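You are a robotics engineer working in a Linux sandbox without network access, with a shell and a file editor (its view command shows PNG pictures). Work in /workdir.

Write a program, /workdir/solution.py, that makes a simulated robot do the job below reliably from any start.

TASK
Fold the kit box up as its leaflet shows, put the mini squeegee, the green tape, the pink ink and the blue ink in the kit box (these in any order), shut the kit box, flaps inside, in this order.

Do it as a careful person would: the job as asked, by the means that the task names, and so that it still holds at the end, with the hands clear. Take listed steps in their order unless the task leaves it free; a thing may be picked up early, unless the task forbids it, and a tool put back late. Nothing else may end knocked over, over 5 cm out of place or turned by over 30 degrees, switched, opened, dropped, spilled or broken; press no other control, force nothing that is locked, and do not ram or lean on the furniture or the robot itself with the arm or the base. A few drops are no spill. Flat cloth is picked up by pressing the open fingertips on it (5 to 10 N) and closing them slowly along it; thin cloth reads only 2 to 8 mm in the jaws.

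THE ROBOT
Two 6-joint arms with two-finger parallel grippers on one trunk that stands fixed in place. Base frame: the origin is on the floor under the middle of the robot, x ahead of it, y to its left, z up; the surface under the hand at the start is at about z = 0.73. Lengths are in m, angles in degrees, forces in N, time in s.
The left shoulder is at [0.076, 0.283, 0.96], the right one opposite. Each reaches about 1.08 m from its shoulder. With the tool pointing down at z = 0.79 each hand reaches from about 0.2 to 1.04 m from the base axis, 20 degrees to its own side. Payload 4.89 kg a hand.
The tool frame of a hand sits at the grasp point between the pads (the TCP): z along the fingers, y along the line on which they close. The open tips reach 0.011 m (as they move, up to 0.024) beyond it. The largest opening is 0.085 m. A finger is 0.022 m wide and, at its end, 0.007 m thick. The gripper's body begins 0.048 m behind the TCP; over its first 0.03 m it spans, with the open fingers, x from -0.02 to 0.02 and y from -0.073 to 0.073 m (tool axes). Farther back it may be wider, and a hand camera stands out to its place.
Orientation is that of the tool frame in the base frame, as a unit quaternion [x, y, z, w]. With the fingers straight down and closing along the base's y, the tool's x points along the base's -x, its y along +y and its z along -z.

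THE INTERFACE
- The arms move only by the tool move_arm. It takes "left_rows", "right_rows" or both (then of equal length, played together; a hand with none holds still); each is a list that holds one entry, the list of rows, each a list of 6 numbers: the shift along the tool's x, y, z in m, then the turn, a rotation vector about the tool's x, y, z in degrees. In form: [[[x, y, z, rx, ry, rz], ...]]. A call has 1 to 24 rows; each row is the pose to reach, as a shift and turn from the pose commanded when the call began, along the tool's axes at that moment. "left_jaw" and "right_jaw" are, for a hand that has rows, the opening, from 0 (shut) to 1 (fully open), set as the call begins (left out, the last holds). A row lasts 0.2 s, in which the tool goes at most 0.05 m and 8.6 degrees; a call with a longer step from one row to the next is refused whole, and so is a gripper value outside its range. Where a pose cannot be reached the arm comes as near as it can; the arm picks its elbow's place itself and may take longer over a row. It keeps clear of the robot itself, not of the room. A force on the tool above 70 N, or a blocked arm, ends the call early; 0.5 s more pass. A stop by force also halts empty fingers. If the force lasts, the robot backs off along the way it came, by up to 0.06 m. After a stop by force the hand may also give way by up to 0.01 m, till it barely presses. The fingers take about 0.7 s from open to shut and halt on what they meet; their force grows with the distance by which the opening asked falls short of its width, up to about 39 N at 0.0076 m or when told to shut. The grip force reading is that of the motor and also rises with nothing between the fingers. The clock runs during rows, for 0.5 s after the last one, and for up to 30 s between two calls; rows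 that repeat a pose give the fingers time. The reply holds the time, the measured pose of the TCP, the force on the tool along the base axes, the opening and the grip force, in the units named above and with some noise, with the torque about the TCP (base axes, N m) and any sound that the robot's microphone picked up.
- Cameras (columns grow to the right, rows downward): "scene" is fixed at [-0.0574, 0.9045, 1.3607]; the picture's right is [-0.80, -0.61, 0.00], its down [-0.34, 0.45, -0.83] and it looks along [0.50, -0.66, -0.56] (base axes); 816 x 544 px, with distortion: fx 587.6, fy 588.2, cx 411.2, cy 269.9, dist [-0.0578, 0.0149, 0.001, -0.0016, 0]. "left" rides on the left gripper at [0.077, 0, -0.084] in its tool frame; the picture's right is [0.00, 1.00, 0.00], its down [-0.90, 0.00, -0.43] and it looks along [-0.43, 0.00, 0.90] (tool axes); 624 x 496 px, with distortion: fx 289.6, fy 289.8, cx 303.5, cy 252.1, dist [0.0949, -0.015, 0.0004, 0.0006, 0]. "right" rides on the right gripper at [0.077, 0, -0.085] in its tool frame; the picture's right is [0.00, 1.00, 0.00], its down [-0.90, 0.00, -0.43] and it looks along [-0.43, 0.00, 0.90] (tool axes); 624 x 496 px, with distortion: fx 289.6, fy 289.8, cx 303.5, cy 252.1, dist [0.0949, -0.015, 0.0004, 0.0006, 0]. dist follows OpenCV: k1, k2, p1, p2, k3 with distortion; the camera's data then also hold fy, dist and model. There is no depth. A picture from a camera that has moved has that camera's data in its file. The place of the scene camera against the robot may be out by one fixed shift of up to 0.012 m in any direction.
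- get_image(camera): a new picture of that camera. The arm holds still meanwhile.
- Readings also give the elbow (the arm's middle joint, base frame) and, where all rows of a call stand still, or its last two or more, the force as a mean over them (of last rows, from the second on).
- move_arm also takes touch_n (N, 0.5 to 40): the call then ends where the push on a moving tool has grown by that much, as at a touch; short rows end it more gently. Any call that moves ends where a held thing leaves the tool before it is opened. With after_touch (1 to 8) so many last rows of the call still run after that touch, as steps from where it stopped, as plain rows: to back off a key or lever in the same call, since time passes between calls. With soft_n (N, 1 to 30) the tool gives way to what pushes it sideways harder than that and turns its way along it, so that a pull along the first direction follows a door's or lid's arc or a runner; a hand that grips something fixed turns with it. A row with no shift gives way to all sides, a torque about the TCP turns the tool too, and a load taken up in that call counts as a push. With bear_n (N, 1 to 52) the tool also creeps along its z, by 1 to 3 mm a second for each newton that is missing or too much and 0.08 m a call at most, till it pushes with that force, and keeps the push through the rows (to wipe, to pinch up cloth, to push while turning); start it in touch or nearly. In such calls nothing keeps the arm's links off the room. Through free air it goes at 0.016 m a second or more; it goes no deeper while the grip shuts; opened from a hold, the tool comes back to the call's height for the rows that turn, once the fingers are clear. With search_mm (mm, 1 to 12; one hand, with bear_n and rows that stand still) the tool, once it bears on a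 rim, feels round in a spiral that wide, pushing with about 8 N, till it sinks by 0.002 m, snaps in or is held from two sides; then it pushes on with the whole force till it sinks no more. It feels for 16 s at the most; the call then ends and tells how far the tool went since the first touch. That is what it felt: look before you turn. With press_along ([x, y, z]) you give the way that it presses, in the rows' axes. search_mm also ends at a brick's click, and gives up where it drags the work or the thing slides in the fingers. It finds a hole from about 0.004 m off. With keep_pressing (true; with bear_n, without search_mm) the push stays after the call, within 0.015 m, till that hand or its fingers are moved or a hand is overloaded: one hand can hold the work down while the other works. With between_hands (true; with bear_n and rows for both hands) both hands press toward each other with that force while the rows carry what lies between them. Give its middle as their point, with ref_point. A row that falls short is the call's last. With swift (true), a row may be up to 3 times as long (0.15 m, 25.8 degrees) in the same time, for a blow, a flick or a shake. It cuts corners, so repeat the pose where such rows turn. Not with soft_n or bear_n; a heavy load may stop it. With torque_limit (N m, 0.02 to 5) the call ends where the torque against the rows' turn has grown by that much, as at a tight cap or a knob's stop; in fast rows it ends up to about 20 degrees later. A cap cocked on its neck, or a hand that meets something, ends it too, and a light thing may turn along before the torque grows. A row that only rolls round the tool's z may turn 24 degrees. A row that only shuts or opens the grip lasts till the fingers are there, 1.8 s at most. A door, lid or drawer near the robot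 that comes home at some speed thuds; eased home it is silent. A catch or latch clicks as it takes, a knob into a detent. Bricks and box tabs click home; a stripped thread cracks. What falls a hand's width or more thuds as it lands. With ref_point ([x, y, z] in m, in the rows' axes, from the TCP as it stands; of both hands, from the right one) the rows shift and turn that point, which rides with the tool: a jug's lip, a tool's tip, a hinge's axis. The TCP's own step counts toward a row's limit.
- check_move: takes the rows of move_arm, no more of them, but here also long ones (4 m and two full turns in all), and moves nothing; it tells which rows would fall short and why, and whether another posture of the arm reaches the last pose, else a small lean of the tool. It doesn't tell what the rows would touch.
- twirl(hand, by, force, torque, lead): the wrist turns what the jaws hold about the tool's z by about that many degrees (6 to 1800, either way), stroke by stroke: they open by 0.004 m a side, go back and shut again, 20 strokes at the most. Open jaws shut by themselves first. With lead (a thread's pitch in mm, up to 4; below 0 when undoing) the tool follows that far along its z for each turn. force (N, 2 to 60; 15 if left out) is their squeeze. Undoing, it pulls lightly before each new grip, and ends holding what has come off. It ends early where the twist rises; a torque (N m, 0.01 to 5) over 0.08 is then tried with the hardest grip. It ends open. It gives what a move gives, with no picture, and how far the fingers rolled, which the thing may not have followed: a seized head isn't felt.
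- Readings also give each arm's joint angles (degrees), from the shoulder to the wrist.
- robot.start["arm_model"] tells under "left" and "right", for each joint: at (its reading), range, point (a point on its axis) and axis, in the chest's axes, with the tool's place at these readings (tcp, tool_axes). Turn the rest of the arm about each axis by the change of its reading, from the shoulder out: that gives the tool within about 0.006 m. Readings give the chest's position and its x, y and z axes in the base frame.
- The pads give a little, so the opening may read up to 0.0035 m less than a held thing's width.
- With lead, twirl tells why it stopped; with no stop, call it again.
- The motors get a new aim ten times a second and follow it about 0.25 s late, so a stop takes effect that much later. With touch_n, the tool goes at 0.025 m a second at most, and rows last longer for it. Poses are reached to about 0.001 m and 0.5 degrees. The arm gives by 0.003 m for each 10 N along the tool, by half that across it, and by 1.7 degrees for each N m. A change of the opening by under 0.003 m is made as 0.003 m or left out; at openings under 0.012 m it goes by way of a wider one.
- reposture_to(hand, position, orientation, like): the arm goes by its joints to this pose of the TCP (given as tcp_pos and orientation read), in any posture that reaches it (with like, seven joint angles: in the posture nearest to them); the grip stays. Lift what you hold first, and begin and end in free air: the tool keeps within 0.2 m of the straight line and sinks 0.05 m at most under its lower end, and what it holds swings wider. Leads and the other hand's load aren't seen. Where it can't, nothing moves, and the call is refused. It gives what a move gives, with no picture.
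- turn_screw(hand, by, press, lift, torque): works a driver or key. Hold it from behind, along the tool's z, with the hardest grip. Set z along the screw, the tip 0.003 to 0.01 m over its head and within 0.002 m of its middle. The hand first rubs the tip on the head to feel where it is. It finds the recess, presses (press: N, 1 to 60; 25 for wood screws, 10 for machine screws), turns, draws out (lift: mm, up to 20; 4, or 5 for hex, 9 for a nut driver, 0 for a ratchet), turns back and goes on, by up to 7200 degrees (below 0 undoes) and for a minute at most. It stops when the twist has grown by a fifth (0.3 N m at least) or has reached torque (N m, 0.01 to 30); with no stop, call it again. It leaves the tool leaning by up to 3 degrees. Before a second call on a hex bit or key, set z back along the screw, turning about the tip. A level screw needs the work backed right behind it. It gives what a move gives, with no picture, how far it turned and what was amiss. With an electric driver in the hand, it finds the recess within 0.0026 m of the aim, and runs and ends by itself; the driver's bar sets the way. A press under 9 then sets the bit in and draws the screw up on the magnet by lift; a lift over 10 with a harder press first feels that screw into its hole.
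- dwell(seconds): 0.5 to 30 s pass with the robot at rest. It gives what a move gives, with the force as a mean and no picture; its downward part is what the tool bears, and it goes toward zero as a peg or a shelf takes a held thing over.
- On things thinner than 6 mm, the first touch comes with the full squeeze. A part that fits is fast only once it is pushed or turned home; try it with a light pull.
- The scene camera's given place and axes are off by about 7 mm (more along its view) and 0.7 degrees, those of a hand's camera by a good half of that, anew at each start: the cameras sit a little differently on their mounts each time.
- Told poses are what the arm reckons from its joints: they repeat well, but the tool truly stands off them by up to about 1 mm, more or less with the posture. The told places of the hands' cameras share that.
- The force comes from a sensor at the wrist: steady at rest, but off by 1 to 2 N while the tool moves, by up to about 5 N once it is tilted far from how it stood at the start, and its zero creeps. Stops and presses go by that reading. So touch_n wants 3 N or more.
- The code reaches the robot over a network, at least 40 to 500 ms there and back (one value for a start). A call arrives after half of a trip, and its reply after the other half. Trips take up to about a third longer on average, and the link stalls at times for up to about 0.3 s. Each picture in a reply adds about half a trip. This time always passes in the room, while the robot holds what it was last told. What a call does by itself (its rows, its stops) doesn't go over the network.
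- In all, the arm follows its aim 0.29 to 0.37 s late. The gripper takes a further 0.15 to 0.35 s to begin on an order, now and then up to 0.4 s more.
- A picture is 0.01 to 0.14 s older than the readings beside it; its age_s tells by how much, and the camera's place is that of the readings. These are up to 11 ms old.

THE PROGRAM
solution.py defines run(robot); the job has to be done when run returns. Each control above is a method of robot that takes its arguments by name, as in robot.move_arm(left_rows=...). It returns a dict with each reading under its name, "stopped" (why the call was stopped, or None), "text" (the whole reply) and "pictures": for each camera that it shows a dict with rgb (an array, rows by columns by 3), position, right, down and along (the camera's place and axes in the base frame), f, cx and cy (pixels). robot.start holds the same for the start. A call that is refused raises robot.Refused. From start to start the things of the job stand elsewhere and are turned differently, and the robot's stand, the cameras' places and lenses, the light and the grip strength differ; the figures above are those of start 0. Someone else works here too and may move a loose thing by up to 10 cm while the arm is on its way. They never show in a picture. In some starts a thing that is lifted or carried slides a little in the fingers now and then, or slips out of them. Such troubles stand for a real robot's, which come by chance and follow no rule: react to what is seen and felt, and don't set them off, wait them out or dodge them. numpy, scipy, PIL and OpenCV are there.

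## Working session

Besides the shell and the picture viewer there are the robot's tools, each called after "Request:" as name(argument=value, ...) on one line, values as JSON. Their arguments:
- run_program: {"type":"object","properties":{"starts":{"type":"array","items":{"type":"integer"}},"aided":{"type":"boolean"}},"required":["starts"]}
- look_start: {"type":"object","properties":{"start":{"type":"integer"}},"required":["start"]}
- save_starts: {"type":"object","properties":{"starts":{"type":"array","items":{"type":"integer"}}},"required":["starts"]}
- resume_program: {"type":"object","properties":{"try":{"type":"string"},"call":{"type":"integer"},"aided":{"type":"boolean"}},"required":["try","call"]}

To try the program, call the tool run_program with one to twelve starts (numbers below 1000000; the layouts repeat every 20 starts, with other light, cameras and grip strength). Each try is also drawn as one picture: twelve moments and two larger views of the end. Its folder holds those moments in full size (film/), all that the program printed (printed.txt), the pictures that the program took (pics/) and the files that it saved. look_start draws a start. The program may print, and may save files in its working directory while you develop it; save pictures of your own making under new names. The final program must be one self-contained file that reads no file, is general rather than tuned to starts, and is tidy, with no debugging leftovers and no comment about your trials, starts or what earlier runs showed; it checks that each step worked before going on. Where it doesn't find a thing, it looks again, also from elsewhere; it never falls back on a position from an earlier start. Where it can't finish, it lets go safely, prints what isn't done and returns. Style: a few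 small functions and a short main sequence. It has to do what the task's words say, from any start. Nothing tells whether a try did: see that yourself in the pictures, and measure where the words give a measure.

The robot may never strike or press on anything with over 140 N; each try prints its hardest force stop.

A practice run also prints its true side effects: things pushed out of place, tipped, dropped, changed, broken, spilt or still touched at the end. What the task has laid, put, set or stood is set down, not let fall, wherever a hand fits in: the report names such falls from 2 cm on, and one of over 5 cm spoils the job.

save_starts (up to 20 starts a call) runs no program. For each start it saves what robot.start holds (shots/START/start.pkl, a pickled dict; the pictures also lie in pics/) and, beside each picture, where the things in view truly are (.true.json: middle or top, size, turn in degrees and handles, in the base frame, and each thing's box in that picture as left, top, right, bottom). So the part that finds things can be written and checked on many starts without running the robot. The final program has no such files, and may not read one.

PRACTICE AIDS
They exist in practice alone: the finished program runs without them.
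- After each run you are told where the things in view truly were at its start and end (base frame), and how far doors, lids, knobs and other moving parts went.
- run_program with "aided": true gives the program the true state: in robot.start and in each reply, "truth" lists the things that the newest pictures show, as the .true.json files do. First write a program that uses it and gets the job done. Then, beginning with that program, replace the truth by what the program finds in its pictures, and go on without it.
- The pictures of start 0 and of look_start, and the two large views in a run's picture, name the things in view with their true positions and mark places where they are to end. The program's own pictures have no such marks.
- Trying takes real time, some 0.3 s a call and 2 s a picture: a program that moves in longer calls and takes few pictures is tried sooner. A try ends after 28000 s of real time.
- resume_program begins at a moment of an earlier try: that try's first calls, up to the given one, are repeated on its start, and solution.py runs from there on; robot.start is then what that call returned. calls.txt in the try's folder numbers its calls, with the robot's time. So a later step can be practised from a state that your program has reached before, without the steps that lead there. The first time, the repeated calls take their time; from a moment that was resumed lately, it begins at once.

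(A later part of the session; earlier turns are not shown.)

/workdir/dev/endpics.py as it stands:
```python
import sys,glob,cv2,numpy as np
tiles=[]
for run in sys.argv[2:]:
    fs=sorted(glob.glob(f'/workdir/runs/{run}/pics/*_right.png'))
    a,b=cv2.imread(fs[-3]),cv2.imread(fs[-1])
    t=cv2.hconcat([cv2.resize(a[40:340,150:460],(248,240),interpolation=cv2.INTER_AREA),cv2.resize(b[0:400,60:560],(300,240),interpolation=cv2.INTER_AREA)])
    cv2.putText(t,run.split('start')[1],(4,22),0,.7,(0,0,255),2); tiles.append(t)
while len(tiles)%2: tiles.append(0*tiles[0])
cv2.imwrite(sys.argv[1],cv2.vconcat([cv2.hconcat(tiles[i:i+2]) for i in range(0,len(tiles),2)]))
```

View /tmp/end_b.png

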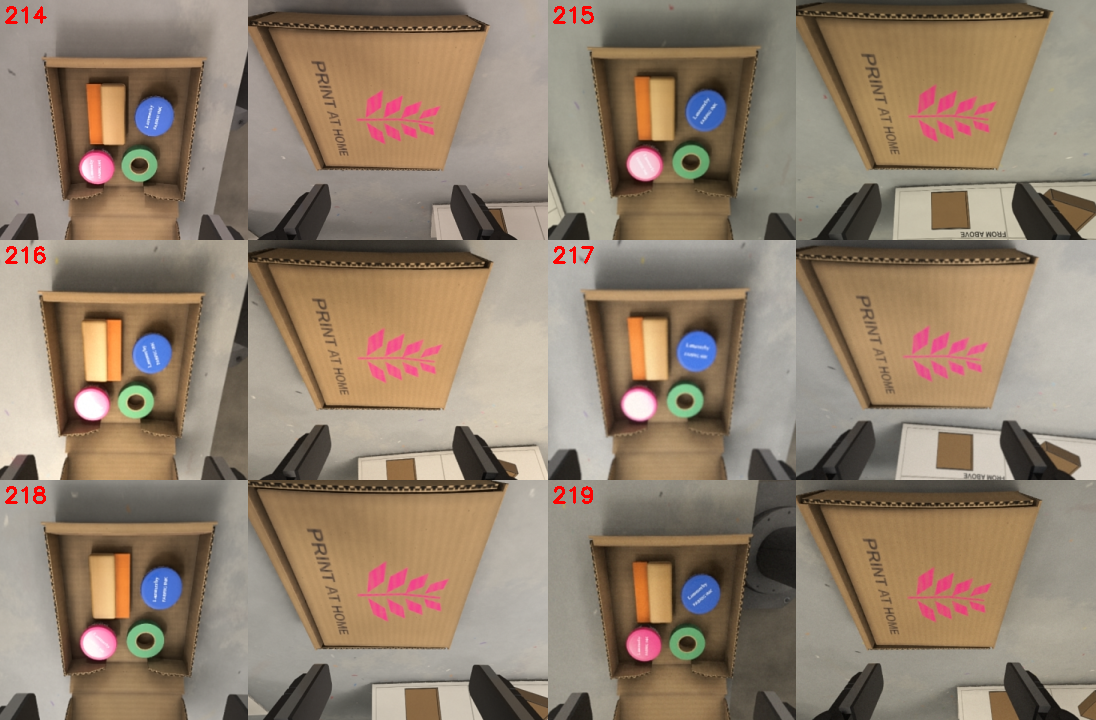

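Request:
run_program(starts=[200,201,202,203,204,205,206,207])

```text
start 200: the program ran to its end; ended at 768 s after 384 calls; force stops 0; side effects: none; picture: runs/090_start200/film.png
truly, at the start (base frame, m): kit box middle [0.509, 0.303, 0.731], turned 7.0 degrees; mini squeegee middle [0.4, 0.052, 0.739], turned 3.0 degrees; kit box inside top [0.509, 0.305, 0.733], turned 7.0 degrees; pink ink middle [0.477, -0.145, 0.744], turned 95.0 degrees; blue ink middle [0.64, -0.037, 0.744], turned 37.0 degrees; kit box right back ear middle [0.604, 0.431, 0.731], turned to 0.0 degrees (shut 90.0, open 0.0); kit box right lid wing middle [0.58, 0.543, 0.731], turned to 0.0 degrees (shut 90.0, open 0.0); kit box back wall middle [0.495, 0.418, 0.731], turned to -0.0 degrees (shut 90.0, open 0.0); kit box right side middle [0.619, 0.317, 0.731], turned to 0.0 degrees (shut 90.0, open 0.0); box leaflet middle [0.789, 0.256, 0.863], turned -94.0 degrees; kit box lid middle [0.481, 0.527, 0.731], turned to 0.0 degrees (shut 90.0, open 0.0); kit box lid flap middle [0.467, 0.632, 0.731], turned to 0.0 degrees (shut 90.0, open 0.0); kit box left back ear middle [0.385, 0.403, 0.731], turned to 0.0 degrees (shut 90.0, open 0.0); letter i block middle [0.555, -0.3, 0.742], turned -110.0 degrees; kit box left lid wing middle [0.38, 0.518, 0.731], turned to 0.0 degrees (shut 90.0, open 0.0); kit box right front ear middle [0.634, 0.2, 0.731], turned to -0.0 degrees (shut 90.0, open 0.0)
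truly, at the end (base frame, m): kit box middle [0.397, 0.025, 0.731], turned 0.0 degrees; mini squeegee middle [0.421, 0.001, 0.742], turned 90.0 degrees; kit box inside top [0.397, 0.027, 0.733], turned 0.0 degrees; pink ink middle [0.437, 0.073, 0.747], turned 125.0 degrees; blue ink middle [0.357, -0.001, 0.747], turned 66.0 degrees; kit box lid middle [0.397, 0.032, 0.778], turned to 93.4 degrees (shut 90.0, open 0.0); kit box wall top middle [0.397, -0.063, 0.78], turned to 84.0 degrees (shut 90.0, open 0.0); kit box left lid wing middle [0.316, 0.03, 0.76], turned to 93.6 degrees (shut 90.0, open 0.0); kit box back wall middle [0.398, 0.118, 0.756], turned to 87.4 degrees (shut 90.0, open 0.0); kit box left side middle [0.311, 0.026, 0.756], turned to 90.4 degrees (shut 90.0, open 0.0); kit box right lid wing middle [0.479, 0.029, 0.76], turned to 90.2 degrees (shut 90.0, open 0.0); kit box left back ear middle [0.339, 0.114, 0.755], turned to 89.4 degrees (shut 90.0, open 0.0); kit box lid flap middle [0.397, -0.055, 0.757], turned to 85.9 degrees (shut 90.0, open 0.0); kit box right side middle [0.484, 0.025, 0.756], turned to 90.4 degrees (shut 90.0, open 0.0); kit box right back ear middle [0.457, 0.113, 0.755], turned to 89.6 degrees (shut 90.0, open 0.0); kit box inner wall middle [0.397, -0.06, 0.757], turned to 95.5 degrees (shut 90.0, open 0.0)
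truly, parts that move: kit box right back ear turns from 90 (shut) to 0 (open) degrees: 0 at the start, -16 to 162.2 on the way, 89.6 at the end; kit box right lid wing turns from 90 (shut) to 0 (open) degrees: 0 at the start, 0 to 161.6 on the way, 90.2 at the end; kit box back wall turns from 90 (shut) to 0 (open) degrees: -0 at the start, -1.9 to 87.4 on the way, 87.4 at the end; kit box right side turns from 90 (shut) to 0 (open) degrees: 0 at the start, 0 to 141.9 on the way, 90.4 at the end; kit box lid turns from 90 (shut) to 0 (open) degrees: 0 at the start, -1.3 to 93.4 on the way, 93.4 at the end; kit box lid flap turns from 90 (shut) to 0 (open) degrees: 0 at the start, 0 to 106 on the way, 85.9 at the end; kit box left back ear turns from 90 (shut) to 0 (open) degrees: 0 at the start, -18.1 to 161.9 on the way, 89.4 at the end; kit box left lid wing turns from 90 (shut) to 0 (open) degrees: 0 at the start, 0 to 160.4 on the way, 93.6 at the end
The kit box is folded, packed and shut.

start 201: the program ran to its end; ended at 818 s after 382 calls; force stops 0; side effects: none; picture: runs/090_start201/film.png
truly, at the start (base frame, m): kit box middle [0.319, 0.099, 0.731], turned -1.0 degrees; mini squeegee middle [0.568, -0.101, 0.739], turned 3.0 degrees; kit box inside top [0.319, 0.101, 0.733], turned -1.0 degrees; green tape middle [0.467, -0.246, 0.739], turned -12.0 degrees; pink ink middle [0.385, -0.263, 0.744], turned -50.0 degrees; blue ink middle [0.348, -0.146, 0.744], turned -158.0 degrees; letter i block middle [0.505, -0.35, 0.742], turned -110.0 degrees; letter p block middle [0.395, -0.355, 0.742], turned -78.0 degrees; box leaflet middle [0.683, 0.252, 0.863], turned -87.0 degrees; kit box right side middle [0.43,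 0.098, 0.731], turned to 0.0 degrees (shut 90.0, open 0.0); kit box right back ear middle [0.431, 0.213, 0.731], turned to 0.0 degrees (shut 90.0, open 0.0); type leaflet middle [0.714, -0.61, 0.863], turned -90.0 degrees; leaf block middle [0.295, -0.46, 0.742], turned -10.0 degrees; kit box right front ear middle [0.428, -0.02, 0.731], turned to -0.0 degrees (shut 90.0, open 0.0); kit box right lid wing middle [0.423, 0.327, 0.731], turned to 0.0 degrees (shut 90.0, open 0.0); kit box back wall middle [0.321, 0.215, 0.731], turned to -0.0 degrees (shut 90.0, open 0.0)
truly, at the end (base frame, m): kit box middle [0.399, 0.025, 0.731], turned -1.0 degrees; mini squeegee middle [0.423, 0.001, 0.742], turned 89.0 degrees; kit box inside top [0.399, 0.027, 0.733], turned -1.0 degrees; blue ink middle [0.358, -0.001, 0.747], turned -129.0 degrees; kit box lid middle [0.399, 0.032, 0.778], turned to 93.6 degrees (shut 90.0, open 0.0); kit box wall top middle [0.398, -0.064, 0.78], turned to 84.6 degrees (shut 90.0, open 0.0); kit box left lid wing middle [0.318, 0.03, 0.759], turned to 93.7 degrees (shut 90.0, open 0.0); kit box back wall middle [0.4, 0.118, 0.756], turned to 87.4 degrees (shut 90.0, open 0.0); kit box left side middle [0.313, 0.026, 0.756], turned to 91.2 degrees (shut 90.0, open 0.0); kit box right lid wing middle [0.481, 0.028, 0.759], turned to 90.1 degrees (shut 90.0, open 0.0); kit box left back ear middle [0.341, 0.114, 0.755], turned to 89.5 degrees (shut 90.0, open 0.0); kit box lid flap middle [0.398, -0.055, 0.757], turned to 85.8 degrees (shut 90.0, open 0.0); kit box right side middle [0.485, 0.024, 0.756], turned to 91.2 degrees (shut 90.0, open 0.0); kit box right back ear middle [0.459, 0.112, 0.755], turned to 90.0 degrees (shut 90.0,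 open 0.0); kit box inner wall middle [0.398, -0.06, 0.756], turned to 94.8 degrees (shut 90.0, open 0.0); kit box front wall middle [0.398, -0.067, 0.756], turned to 89.4 degrees (shut 90.0, open 0.0)
truly, parts that move: kit box right side turns from 90 (shut) to 0 (open) degrees: 0 at the start, 0 to 141.4 on the way, 91.2 at the end; kit box right back ear turns from 90 (shut) to 0 (open) degrees: 0 at the start, -14.2 to 165.4 on the way, 90 at the end; kit box right front ear turns from 90 (shut) to 0 (open) degrees: -0 at the start, -14.2 to 158.3 on the way, 89.6 at the end; kit box right lid wing turns from 90 (shut) to 0 (open) degrees: 0 at the start, 0 to 160 on the way, 90.1 at the end; kit box back wall turns from 90 (shut) to 0 (open) degrees: -0 at the start, -1.6 to 87.4 on the way, 87.4 at the end; kit box lid flap turns from 90 (shut) to 0 (open) degrees: 0 at the start, -0.1 to 107.7 on the way, 85.8 at the end; kit box lid turns from 90 (shut) to 0 (open) degrees: 0 at the start, -1.3 to 93.7 on the way, 93.6 at the end; kit box left back ear turns from 90 (shut) to 0 (open) degrees: 0 at the start, -17.7 to 162.6 on the way, 89.5 at the end
The kit box is folded, packed and shut.

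start 202: the program ran to its end; ended at 790 s after 370 calls; force stops 0; side effects: none; picture: runs/090_start202/film.png
truly, at the start (base frame, m): kit box middle [0.511, 0.113, 0.731], turned -7.0 degrees; mini squeegee middle [0.566, -0.229, 0.739], turned -43.0 degrees; kit box inside top [0.511, 0.114, 0.733], turned -7.0 degrees; green tape middle [0.467, -0.24, 0.739], turned -103.0 degrees; pink ink middle [0.553, -0.32, 0.744], turned -2.0 degrees; kit box right side middle [0.62, 0.099, 0.731], turned to 0.0 degrees (shut 90.0, open 0.0); kit box front wall middle [0.496, -0.002, 0.731], turned to -0.0 degrees (shut 90.0, open 0.0); kit box right front ear middle [0.606, -0.018, 0.731], turned to -0.0 degrees (shut 90.0, open 0.0); kit box wall top middle [0.493, -0.029, 0.731], turned to -0.0 degrees (shut 90.0, open 0.0); kit box back wall middle [0.525, 0.227, 0.731], turned to -0.0 degrees (shut 90.0, open 0.0); kit box inner wall middle [0.49, -0.056, 0.731], turned to 0.0 degrees (shut 90.0, open 0.0); kit box right back ear middle [0.635, 0.213, 0.731], turned to 0.0 degrees (shut 90.0, open 0.0); kit box left side middle [0.401, 0.126, 0.731], turned to 0.0 degrees (shut 90.0, open 0.0); kit box left front ear middle [0.386, 0.01, 0.731], turned to -0.0 degrees (shut 90.0, open 0.0); box leaflet middle [0.827, 0.088, 0.863], turned -77.0 degrees; kit box left back ear middle [0.415, 0.241, 0.731], turned to 0.0 degrees (shut 90.0, open 0.0)
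truly, at the end (base frame, m): kit box middle [0.397, 0.028, 0.731], turned 0.0 degrees; mini squeegee middle [0.421, 0.004, 0.742], turned -90.0 degrees; kit box inside top [0.397, 0.029, 0.733], turned 0.0 degrees; kit box lid middle [0.397, 0.035, 0.777], turned to 94.3 degrees (shut 90.0, open 0.0); kit box wall top middle [0.397, -0.061, 0.78], turned to 85.4 degrees (shut 90.0, open 0.0); kit box left lid wing middle [0.316, 0.033, 0.758], turned to 93.4 degrees (shut 90.0, open 0.0); kit box back wall middle [0.398, 0.12, 0.756], turned to 87.5 degrees (shut 90.0, open 0.0); kit box left side middle [0.311, 0.028, 0.756], turned to 90.5 degrees (shut 90.0, open 0.0); kit box right lid wing middle [0.479, 0.032, 0.758], turned to 90.3 degrees (shut 90.0, open 0.0); kit box left back ear middle [0.338, 0.116, 0.755], turned to 89.5 degrees (shut 90.0, open 0.0); kit box right side middle [0.484, 0.027, 0.756], turned to 90.1 degrees (shut 90.0, open 0.0); kit box right back ear middle [0.457, 0.116, 0.755], turned to 89.4 degrees (shut 90.0, open 0.0); kit box inner wall middle [0.397, -0.057, 0.756], turned to 94.0 degrees (shut 90.0, open 0.0); kit box lid flap middle [0.397, -0.053, 0.754], turned to 85.2 degrees (shut 90.0, open 0.0); kit box front wall middle [0.397, -0.064, 0.756], turned to 89.4 degrees (shut 90.0, open 0.0); kit box left front ear middle [0.34, -0.06, 0.755], turned to 89.6 degrees (shut 90.0, open 0.0)
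truly, parts that move: kit box right side turns from 90 (shut) to 0 (open) degrees: 0 at the start, 0 to 139.7 on the way, 90.1 at the end; kit box front wall turns from 90 (shut) to 0 (open) degrees: -0 at the start, -0.1 to 91.2 on the way, 89.4 at the end; kit box right front ear turns from 90 (shut) to 0 (open) degrees: -0 at the start, -10.8 to 159.9 on the way, 89.6 at the end; kit box wall top turns from 90 (shut) to 0 (open) degrees: -0 at the start, -0.1 to 91.7 on the way, 85.4 at the end; kit box back wall turns from 90 (shut) to 0 (open) degrees: -0 at the start, -2 to 89.9 on the way, 87.5 at the end; kit box inner wall turns from 90 (shut) to 0 (open) degrees: 0 at the start, 0 to 148.1 on the way, 94 at the end; kit box right back ear turns from 90 (shut) to 0 (open) degrees: 0 at the start, -10.8 to 164.3 on the way, 89.4 at the end; kit box left side turns from 90 (shut) to 0 (open) degrees: 0 at the start, -0.6 to 141.2 on the way, 90.5 at the end
The kit box is folded, packed and shut.

start 203: the program ran to its end; ended at 827 s after 384 calls; force stops 0; side effects: none; picture: runs/090_start203/film.png
truly, at the start (base frame, m): kit box middle [0.437, 0.188, 0.731], turned -19.0 degrees; mini squeegee middle [0.564, -0.048, 0.739], turned 64.0 degrees; kit box inside top [0.437, 0.19, 0.733], turned -19.0 degrees; green tape middle [0.438, -0.178, 0.739], turned 157.0 degrees; pink ink middle [0.269, -0.033, 0.744], turned 142.0 degrees; blue ink middle [0.276, -0.203, 0.744], turned -75.0 degrees; letter i block middle [0.505, -0.35, 0.742], turned -110.0 degrees; kit box right side middle [0.541, 0.152, 0.731], turned to 0.0 degrees (shut 90.0, open 0.0); kit box right back ear middle [0.579, 0.261, 0.731], turned to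 0.0 degrees (shut 90.0, open 0.0); kit box back wall middle [0.475, 0.297, 0.731], turned to -0.0 degrees (shut 90.0, open 0.0); box leaflet middle [0.745, 0.13, 0.863], turned -87.0 degrees; letter p block middle [0.395, -0.355, 0.742], turned -78.0 degrees; kit box right lid wing middle [0.607, 0.372, 0.731], turned to 0.0 degrees (shut 90.0, open 0.0); type leaflet middle [0.714, -0.61, 0.863], turned -90.0 degrees; kit box right front ear middle [0.503, 0.041, 0.731], turned to -0.0 degrees (shut 90.0, open 0.0); kit box lid middle [0.511, 0.402, 0.731], turned to 0.0 degrees (shut 90.0, open 0.0)
truly, at the end (base frame, m): kit box middle [0.397, 0.027, 0.731], turned 0.0 degrees; mini squeegee middle [0.421, 0.002, 0.742], turned 90.0 degrees; kit box inside top [0.397, 0.028, 0.733], turned 0.0 degrees; kit box lid middle [0.397, 0.033, 0.776], turned to 94.4 degrees (shut 90.0, open 0.0); kit box wall top middle [0.396, -0.062, 0.78], turned to 84.4 degrees (shut 90.0, open 0.0); kit box left lid wing middle [0.317, 0.032, 0.758], turned to 94.5 degrees (shut 90.0, open 0.0); kit box back wall middle [0.398, 0.119, 0.756], turned to 87.7 degrees (shut 90.0, open 0.0); kit box left side middle [0.311, 0.027, 0.756], turned to 91.2 degrees (shut 90.0, open 0.0); kit box left back ear middle [0.339, 0.114, 0.755], turned to 92.0 degrees (shut 90.0, open 0.0); kit box right lid wing middle [0.479, 0.03, 0.757], turned to 90.4 degrees (shut 90.0, open 0.0); kit box right side middle [0.483, 0.026, 0.756], turned to 91.2 degrees (shut 90.0, open 0.0); kit box right back ear middle [0.457, 0.113, 0.755], turned to 91.8 degrees (shut 90.0, open 0.0); kit box inner wall middle [0.396, -0.059, 0.757], turned to 95.6 degrees (shut 90.0, open 0.0); kit box lid flap middle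 [0.396, -0.054, 0.754], turned to 84.3 degrees (shut 90.0, open 0.0); kit box front wall middle [0.396, -0.065, 0.756], turned to 89.5 degrees (shut 90.0, open 0.0); kit box left front ear middle [0.34, -0.061, 0.755], turned to 89.6 degrees (shut 90.0, open 0.0)
truly, parts that move: kit box right side turns from 90 (shut) to 0 (open) degrees: 0 at the start, 0 to 140.8 on the way, 91.2 at the end; kit box right back ear turns from 90 (shut) to 0 (open) degrees: 0 at the start, -13 to 163 on the way, 91.8 at the end; kit box back wall turns from 90 (shut) to 0 (open) degrees: -0 at the start, -2.1 to 87.7 on the way, 87.7 at the end; kit box right lid wing turns from 90 (shut) to 0 (open) degrees: 0 at the start, 0 to 161.8 on the way, 90.4 at the end; kit box right front ear turns from 90 (shut) to 0 (open) degrees: -0 at the start, -13 to 157.8 on the way, 89.6 at the end; kit box lid turns from 90 (shut) to 0 (open) degrees: 0 at the start, -1.3 to 94.4 on the way, 94.4 at the end; kit box front wall turns from 90 (shut) to 0 (open) degrees: -0 at the start, -0.1 to 91.1 on the way, 89.5 at the end; kit box left side turns from 90 (shut) to 0 (open) degrees: 0 at the start, 0 to 140.5 on the way, 91.2 at the end
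The kit box is folded, packed and shut.

start 204: the program ran to its end; ended at 926 s after 416 calls; force stops 0; side effects: none; picture: runs/090_start204/film.png
truly, at the start (base frame, m): kit box middle [0.348, 0.256, 0.731], turned -15.0 degrees; mini squeegee middle [0.532, -0.14, 0.739], turned 151.0 degrees; kit box inside top [0.348, 0.257, 0.733], turned -15.0 degrees; green tape middle [0.368, -0.152, 0.739], turned -158.0 degrees; pink ink middle [0.325, -0.046, 0.744], turned -28.0 degrees; blue ink middle [0.443, -0.026, 0.744], turned 99.0 degrees; box leaflet middle [0.673, 0.261, 0.863], turned -93.0 degrees; kit box right back ear middle [0.483, 0.339, 0.731], turned to 0.0 degrees (shut 90.0, open 0.0); kit box right side middle [0.455, 0.228, 0.731], turned to 0.0 degrees (shut 90.0, open 0.0); letter i block middle [0.505, -0.3, 0.742], turned -110.0 degrees; kit box right lid wing middle [0.503, 0.452, 0.731], turned to 0.0 degrees (shut 90.0, open 0.0); kit box back wall middle [0.377, 0.368, 0.731], turned to -0.0 degrees (shut 90.0, open 0.0); kit box right front ear middle [0.425, 0.114, 0.731], turned to -0.0 degrees (shut 90.0, open 0.0); letter p block middle [0.395, -0.305, 0.742], turned -78.0 degrees; kit box lid middle [0.405, 0.474, 0.731], turned to 0.0 degrees (shut 90.0, open 0.0); kit box front wall middle [0.318, 0.143, 0.731], turned to -0.0 degrees (shut 90.0, open 0.0)
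truly, at the end (base frame, m): kit box middle [0.397, 0.028, 0.731], turned 0.0 degrees; mini squeegee middle [0.42, 0.005, 0.742], turned -91.0 degrees; kit box inside top [0.397, 0.03, 0.733], turned 0.0 degrees; green tape middle [0.373, 0.076, 0.742], turned -130.0 degrees; pink ink middle [0.436, 0.075, 0.747], turned 27.0 degrees; kit box lid middle [0.397, 0.035, 0.776], turned to 94.5 degrees (shut 90.0, open 0.0); kit box wall top middle [0.396, -0.06, 0.78], turned to 86.1 degrees (shut 90.0, open 0.0); kit box left lid wing middle [0.316, 0.033, 0.758], turned to 94.0 degrees (shut 90.0, open 0.0); kit box back wall middle [0.397, 0.121, 0.756], turned to 87.6 degrees (shut 90.0, open 0.0); kit box left side middle [0.311, 0.029, 0.756], turned to 91.2 degrees (shut 90.0, open 0.0); kit box left back ear middle [0.338, 0.117, 0.755], turned to 90.3 degrees (shut 90.0, open 0.0); kit box right lid wing middle [0.479, 0.032, 0.757], turned to 90.5 degrees (shut 90.0, open 0.0); kit box right side middle [0.483, 0.028, 0.756], turned to 91.2 degrees (shut 90.0, open 0.0); kit box right back ear middle [0.456, 0.116, 0.755], turned to 90.4 degrees (shut 90.0, open 0.0); kit box inner wall middle [0.396, -0.057, 0.756], turned to 93.6 degrees (shut 90.0, open 0.0); kit box lid flap middle [0.396, -0.052, 0.754], turned to 84.5 degrees (shut 90.0, open 0.0)
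truly, parts that move: kit box right back ear turns from 90 (shut) to 0 (open) degrees: 0 at the start, -18.8 to 163.3 on the way, 90.4 at the end; kit box right side turns from 90 (shut) to 0 (open) degrees: 0 at the start, 0 to 142.9 on the way, 91.2 at the end; kit box right lid wing turns from 90 (shut) to 0 (open) degrees: 0 at the start, 0 to 161 on the way, 90.5 at the end; kit box back wall turns from 90 (shut) to 0 (open) degrees: -0 at the start, -2 to 87.6 on the way, 87.6 at the end; kit box right front ear turns from 90 (shut) to 0 (open) degrees: -0 at the start, -18.8 to 159.7 on the way, 89.6 at the end; kit box lid turns from 90 (shut) to 0 (open) degrees: 0 at the start, -1.5 to 94.6 on the way, 94.5 at the end; kit box front wall turns from 90 (shut) to 0 (open) degrees: -0 at the start, -0.1 to 91.4 on the way, 89.5 at the end; kit box lid flap turns from 90 (shut) to 0 (open) degrees: 0 at the start, -0.1 to 110.3 on the way, 84.5 at the end
The kit box is folded, packed and shut.

start 205: the program ran to its end; ended at 763 s after 368 calls; force stops 0; side effects: none; picture: runs/090_start205/film.png
truly, at the start (base frame, m): kit box middle [0.399, 0.189, 0.731], turned 13.0 degrees; mini squeegee middle [0.629, -0.044, 0.739], turned 59.0 degrees; kit box inside top [0.398, 0.191, 0.733], turned 13.0 degrees; green tape middle [0.413, -0.08, 0.739], turned -153.0 degrees; pink ink middle [0.545, -0.213, 0.744], turned 178.0 degrees; blue ink middle [0.408, -0.182, 0.744], turned -2.0 degrees; letter i block middle [0.555, -0.3, 0.742], turned -110.0 degrees; box leaflet middle [0.784, 0.273, 0.863], turned -103.0 degrees; letter p block middle [0.445, -0.305, 0.742], turned -78.0 degrees; kit box right side middle [0.507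, 0.214, 0.731], turned to 0.0 degrees (shut 90.0, open 0.0); kit box right front ear middle [0.533, 0.1, 0.731], turned to -0.0 degrees (shut 90.0, open 0.0); kit box right back ear middle [0.481, 0.326, 0.731], turned to 0.0 degrees (shut 90.0, open 0.0); leaf block middle [0.345, -0.41, 0.742], turned -10.0 degrees; kit box front wall middle [0.425, 0.076, 0.731], turned to -0.0 degrees (shut 90.0, open 0.0); kit box wall top middle [0.431, 0.05, 0.731], turned to -0.0 degrees (shut 90.0, open 0.0); kit box back wall middle [0.373, 0.302, 0.731], turned to -0.0 degrees (shut 90.0, open 0.0)
truly, at the end (base frame, m): kit box middle [0.397, 0.027, 0.731], turned -1.0 degrees; mini squeegee middle [0.42, 0.003, 0.742], turned 90.0 degrees; kit box inside top [0.397, 0.029, 0.733], turned -1.0 degrees; green tape middle [0.374, 0.075, 0.742], turned -124.0 degrees; pink ink middle [0.436, 0.074, 0.747], turned -108.0 degrees; blue ink middle [0.355, 0.002, 0.747], turned 27.0 degrees; kit box lid middle [0.397, 0.034, 0.777], turned to 94.1 degrees (shut 90.0, open 0.0); kit box wall top middle [0.396, -0.061, 0.78], turned to 85.2 degrees (shut 90.0, open 0.0); kit box left lid wing middle [0.316, 0.032, 0.758], turned to 93.1 degrees (shut 90.0, open 0.0); kit box back wall middle [0.398, 0.12, 0.756], turned to 87.5 degrees (shut 90.0, open 0.0); kit box left side middle [0.311, 0.028, 0.756], turned to 91.2 degrees (shut 90.0, open 0.0); kit box right lid wing middle [0.479, 0.031, 0.758], turned to 90.1 degrees (shut 90.0, open 0.0); kit box left back ear middle [0.339, 0.116, 0.755], turned to 90.0 degrees (shut 90.0, open 0.0); kit box right side middle [0.483, 0.026, 0.756], turned to 90.6 degrees (shut 90.0, open 0.0); kit box right back ear middle [0.457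, 0.115, 0.755], turned to 90.1 degrees (shut 90.0, open 0.0); kit box lid flap middle [0.396, -0.053, 0.755], turned to 85.1 degrees (shut 90.0, open 0.0)
truly, parts that move: kit box right side turns from 90 (shut) to 0 (open) degrees: 0 at the start, 0 to 141.5 on the way, 90.6 at the end; kit box right front ear turns from 90 (shut) to 0 (open) degrees: -0 at the start, -14.6 to 156.8 on the way, 89.6 at the end; kit box right back ear turns from 90 (shut) to 0 (open) degrees: 0 at the start, -14.6 to 164.1 on the way, 90.1 at the end; kit box front wall turns from 90 (shut) to 0 (open) degrees: -0 at the start, -0.1 to 91.3 on the way, 89.4 at the end; kit box wall top turns from 90 (shut) to 0 (open) degrees: -0 at the start, -0 to 91.2 on the way, 85.2 at the end; kit box back wall turns from 90 (shut) to 0 (open) degrees: -0 at the start, -2.1 to 87.5 on the way, 87.5 at the end; kit box right lid wing turns from 90 (shut) to 0 (open) degrees: 0 at the start, 0 to 160.5 on the way, 90.1 at the end; kit box lid flap turns from 90 (shut) to 0 (open) degrees: 0 at the start, 0 to 103.2 on the way, 85.1 at the end
The kit box is folded, packed and shut.

start 206: the program ran to its end; ended at 841 s after 400 calls; force stops 0; side effects: none; picture: runs/090_start206/film.png
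truly, at the start (base frame, m): kit box middle [0.483, 0.152, 0.731], turned -12.0 degrees; mini squeegee middle [0.351, -0.18, 0.739], turned 89.0 degrees; kit box inside top [0.483, 0.153, 0.733], turned -12.0 degrees; green tape middle [0.308, -0.063, 0.739], turned -10.0 degrees; pink ink middle [0.57, -0.193, 0.744], turned -43.0 degrees; blue ink middle [0.384, -0.081, 0.744], turned -11.0 degrees; box leaflet middle [0.806, 0.105, 0.863], turned -93.0 degrees; kit box right side middle [0.591, 0.129, 0.731], turned to 0.0 degrees (shut 90.0, open 0.0); kit box right back ear middle [0.615, 0.242, 0.731], turned to 0.0 degrees (shut 90.0, open 0.0); letter i block middle [0.555, -0.35, 0.742], turned -110.0 degrees; letter p block middle [0.445, -0.355, 0.742], turned -78.0 degrees; kit box back wall middle [0.507, 0.265, 0.731], turned to -0.0 degrees (shut 90.0, open 0.0); kit box right front ear middle [0.567, 0.014, 0.731], turned to -0.0 degrees (shut 90.0, open 0.0); kit box right lid wing middle [0.628, 0.356, 0.731], turned to 0.0 degrees (shut 90.0, open 0.0); kit box lid middle [0.529, 0.373, 0.731], turned to 0.0 degrees (shut 90.0, open 0.0); kit box front wall middle [0.459, 0.038, 0.731], turned to -0.0 degrees (shut 90.0, open 0.0)
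truly, at the end (base frame, m): kit box middle [0.398, 0.028, 0.731], turned -1.0 degrees; kit box inside top [0.398, 0.029, 0.733], turned -1.0 degrees; kit box lid middle [0.398, 0.035, 0.776], turned to 94.4 degrees (shut 90.0, open 0.0); kit box wall top middle [0.397, -0.061, 0.78], turned to 84.9 degrees (shut 90.0, open 0.0); kit box left lid wing middle [0.317, 0.033, 0.758], turned to 93.5 degrees (shut 90.0, open 0.0); kit box back wall middle [0.399, 0.12, 0.756], turned to 87.7 degrees (shut 90.0, open 0.0); kit box left side middle [0.312, 0.029, 0.756], turned to 91.2 degrees (shut 90.0, open 0.0); kit box left back ear middle [0.34, 0.116, 0.755], turned to 91.5 degrees (shut 90.0, open 0.0); kit box right lid wing middle [0.48, 0.031, 0.757], turned to 90.5 degrees (shut 90.0, open 0.0); kit box right side middle [0.484, 0.027, 0.756], turned to 91.2 degrees (shut 90.0, open 0.0); kit box right back ear middle [0.458, 0.115, 0.755], turned to 91.4 degrees (shut 90.0, open 0.0); kit box inner wall middle [0.397, -0.057, 0.756], turned to 95.2 degrees (shut 90.0, open 0.0); kit box lid flap middle [0.397, -0.053, 0.754], turned to 84.2 degrees (shut 90.0, open 0.0); kit box front wall middle [0.397, -0.064, 0.756], turned to 89.5 degrees (shut 90.0, open 0.0)
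truly, parts that move: kit box right side turns from 90 (shut) to 0 (open) degrees: 0 at the start, 0 to 140.8 on the way, 91.2 at the end; kit box right back ear turns from 90 (shut) to 0 (open) degrees: 0 at the start, -13 to 163.7 on the way, 91.4 at the end; kit box back wall turns from 90 (shut) to 0 (open) degrees: -0 at the start, -1.7 to 87.7 on the way, 87.7 at the end; kit box right front ear turns from 90 (shut) to 0 (open) degrees: -0 at the start, -13 to 158.5 on the way, 89.6 at the end; kit box right lid wing turns from 90 (shut) to 0 (open) degrees: 0 at the start, 0 to 160.7 on the way, 90.5 at the end; kit box lid turns from 90 (shut) to 0 (open) degrees: 0 at the start, -1.2 to 94.4 on the way, 94.4 at the end; kit box front wall turns from 90 (shut) to 0 (open) degrees: -0 at the start, -0.2 to 91 on the way, 89.5 at the end; kit box lid flap turns from 90 (shut) to 0 (open) degrees: 0 at the start, 0 to 109.9 on the way, 84.2 at the end
The kit box is folded, packed and shut.

start 207: the program ran to its end; ended at 860 s after 418 calls; force stops 0; side effects: none; picture: runs/090_start207/film.png
truly, at the start (base frame, m): kit box middle [0.388, 0.268, 0.731], turned 16.0 degrees; mini squeegee middle [0.646, 0.089, 0.739], turned 174.0 degrees; kit box inside top [0.388, 0.27, 0.733], turned 16.0 degrees; green tape middle [0.589, -0.102, 0.739], turned -109.0 degrees; pink ink middle [0.389, -0.011, 0.744], turned 143.0 degrees; blue ink middle [0.353, -0.14, 0.744], turned 52.0 degrees; box leaflet middle [0.714, 0.391, 0.863], turned -87.0 degrees; letter i block middle [0.555, -0.25, 0.742], turned -110.0 degrees; letter p block middle [0.445, -0.255, 0.742], turned -78.0 degrees; kit box right back ear middle [0.464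, 0.409, 0.731], turned to 0.0 degrees (shut 90.0, open 0.0); kit box inner wall middle [0.434, 0.105, 0.731], turned to 0.0 degrees (shut 90.0, open 0.0); kit box right lid wing middle [0.424, 0.516, 0.731], turned to 0.0 degrees (shut 90.0, open 0.0); kit box wall top middle [0.427, 0.13, 0.731], turned to -0.0 degrees (shut 90.0, open 0.0); kit box right side middle [0.495, 0.298, 0.731], turned to 0.0 degrees (shut 90.0, open 0.0); kit box right front ear middle [0.526, 0.185, 0.731], turned to -0.0 degrees (shut 90.0, open 0.0); kit box front wall middle [0.42, 0.157, 0.731], turned to -0.0 degrees (shut 90.0, open 0.0)
truly, at the end (base frame, m): kit box middle [0.398, 0.025, 0.731], turned 0.0 degrees; mini squeegee middle [0.422, 0.0, 0.742], turned -90.0 degrees; kit box inside top [0.398, 0.026, 0.733], turned 0.0 degrees; green tape middle [0.374, 0.072, 0.742], turned -94.0 degrees; pink ink middle [0.443, 0.071, 0.747], turned 170.0 degrees; blue ink middle [0.358, -0.001, 0.747], turned 81.0 degrees; kit box lid middle [0.398, 0.032, 0.776], turned to 94.5 degrees (shut 90.0, open 0.0); kit box wall top middle [0.398, -0.064, 0.78], turned to 85.8 degrees (shut 90.0, open 0.0); kit box left lid wing middle [0.317, 0.029, 0.757], turned to 93.8 degrees (shut 90.0, open 0.0); kit box back wall middle [0.398, 0.117, 0.756], turned to 87.6 degrees (shut 90.0, open 0.0); kit box left side middle [0.312, 0.025, 0.756], turned to 91.2 degrees (shut 90.0, open 0.0); kit box left back ear middle [0.339, 0.113, 0.755], turned to 90.7 degrees (shut 90.0, open 0.0); kit box right lid wing middle [0.48, 0.029, 0.757], turned to 90.3 degrees (shut 90.0, open 0.0); kit box right side middle [0.484, 0.024, 0.756], turned to 90.6 degrees (shut 90.0, open 0.0); kit box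 right back ear middle [0.458, 0.113, 0.755], turned to 90.4 degrees (shut 90.0, open 0.0); kit box inner wall middle [0.398, -0.06, 0.756], turned to 94.1 degrees (shut 90.0, open 0.0)
truly, parts that move: kit box right back ear turns from 90 (shut) to 0 (open) degrees: 0 at the start, -15.7 to 163.6 on the way, 90.4 at the end; kit box inner wall turns from 90 (shut) to 0 (open) degrees: 0 at the start, 0 to 148.4 on the way, 94.1 at the end; kit box right lid wing turns from 90 (shut) to 0 (open) degrees: 0 at the start, 0 to 161.1 on the way, 90.3 at the end; kit box wall top turns from 90 (shut) to 0 (open) degrees: -0 at the start, -0 to 92.5 on the way, 85.8 at the end; kit box right side turns from 90 (shut) to 0 (open) degrees: 0 at the start, 0 to 141.8 on the way, 90.6 at the end; kit box right front ear turns from 90 (shut) to 0 (open) degrees: -0 at the start, -15.8 to 157.7 on the way, 89.6 at the end; kit box front wall turns from 90 (shut) to 0 (open) degrees: -0 at the start, -0.1 to 91.7 on the way, 89.5 at the end; kit box back wall turns from 90 (shut) to 0 (open) degrees: -0 at the start, -2 to 87.6 on the way, 87.6 at the end
The kit box is folded, packed and shut.
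```

```bash
cd /workdir/dev && python3 endpics.py /tmp/end_c.png 090_start200 090_start201 090_start202 090_start203 090_start204 090_start205 090_start206 090_start207; md5sum /workdir/solution.py; for d in /workdir/runs/088_* /workdir/runs/089_* /workdir/runs/090_*; do echo "== $d: $(wc -l < $d/printed.txt) $(grep -ciE 'left the|slip|thud|drop' $d/calls.txt)"; done; head -20 /workdir/runs/090_start207/calls.txt
```

```text
af9c11751750047599a27b8148da21fb  /workdir/solution.py
== /workdir/runs/088_start208: 1 0
== /workdir/runs/088_start209: 1 0
== /workdir/runs/088_start210: 1 0
== /workdir/runs/088_start211: 1 0
== /workdir/runs/088_start212: 1 0
== /workdir/runs/088_start213: 1 0
== /workdir/runs/089_start214: 1 0
== /workdir/runs/089_start215: 1 0
== /workdir/runs/089_start216: 1 0
== /workdir/runs/089_start217: 1 0
== /workdir/runs/089_start218: 1 0
== /workdir/runs/089_start219: 1 0
== /workdir/runs/090_start200: 1 0
== /workdir/runs/090_start201: 1 0
== /workdir/runs/090_start202: 1 0
== /workdir/runs/090_start203: 1 0
== /workdir/runs/090_start204: 1 0
== /workdir/runs/090_start205: 1 0
== /workdir/runs/090_start206: 1 0
== /workdir/runs/090_start207: 1 0
1 1.4 s move_arm
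2 2.7 s move_arm
3 4.4 s move_arm
4 6.8 s move_arm
5 6.8 s get_image
6 9.9 s move_arm
7 10.0 s get_image
8 12.3 s move_arm
9 12.4 s get_image
10 17.0 s move_arm
11 17.1 s get_image
12 19.8 s move_arm
13 19.9 s get_image
14 22.8 s move_arm
15 24.2 s move_arm
16 25.5 s move_arm
17 30.6 s move_arm
18 30.7 s get_image
19 33.7 s move_arm
20 33.8 s get_image
```

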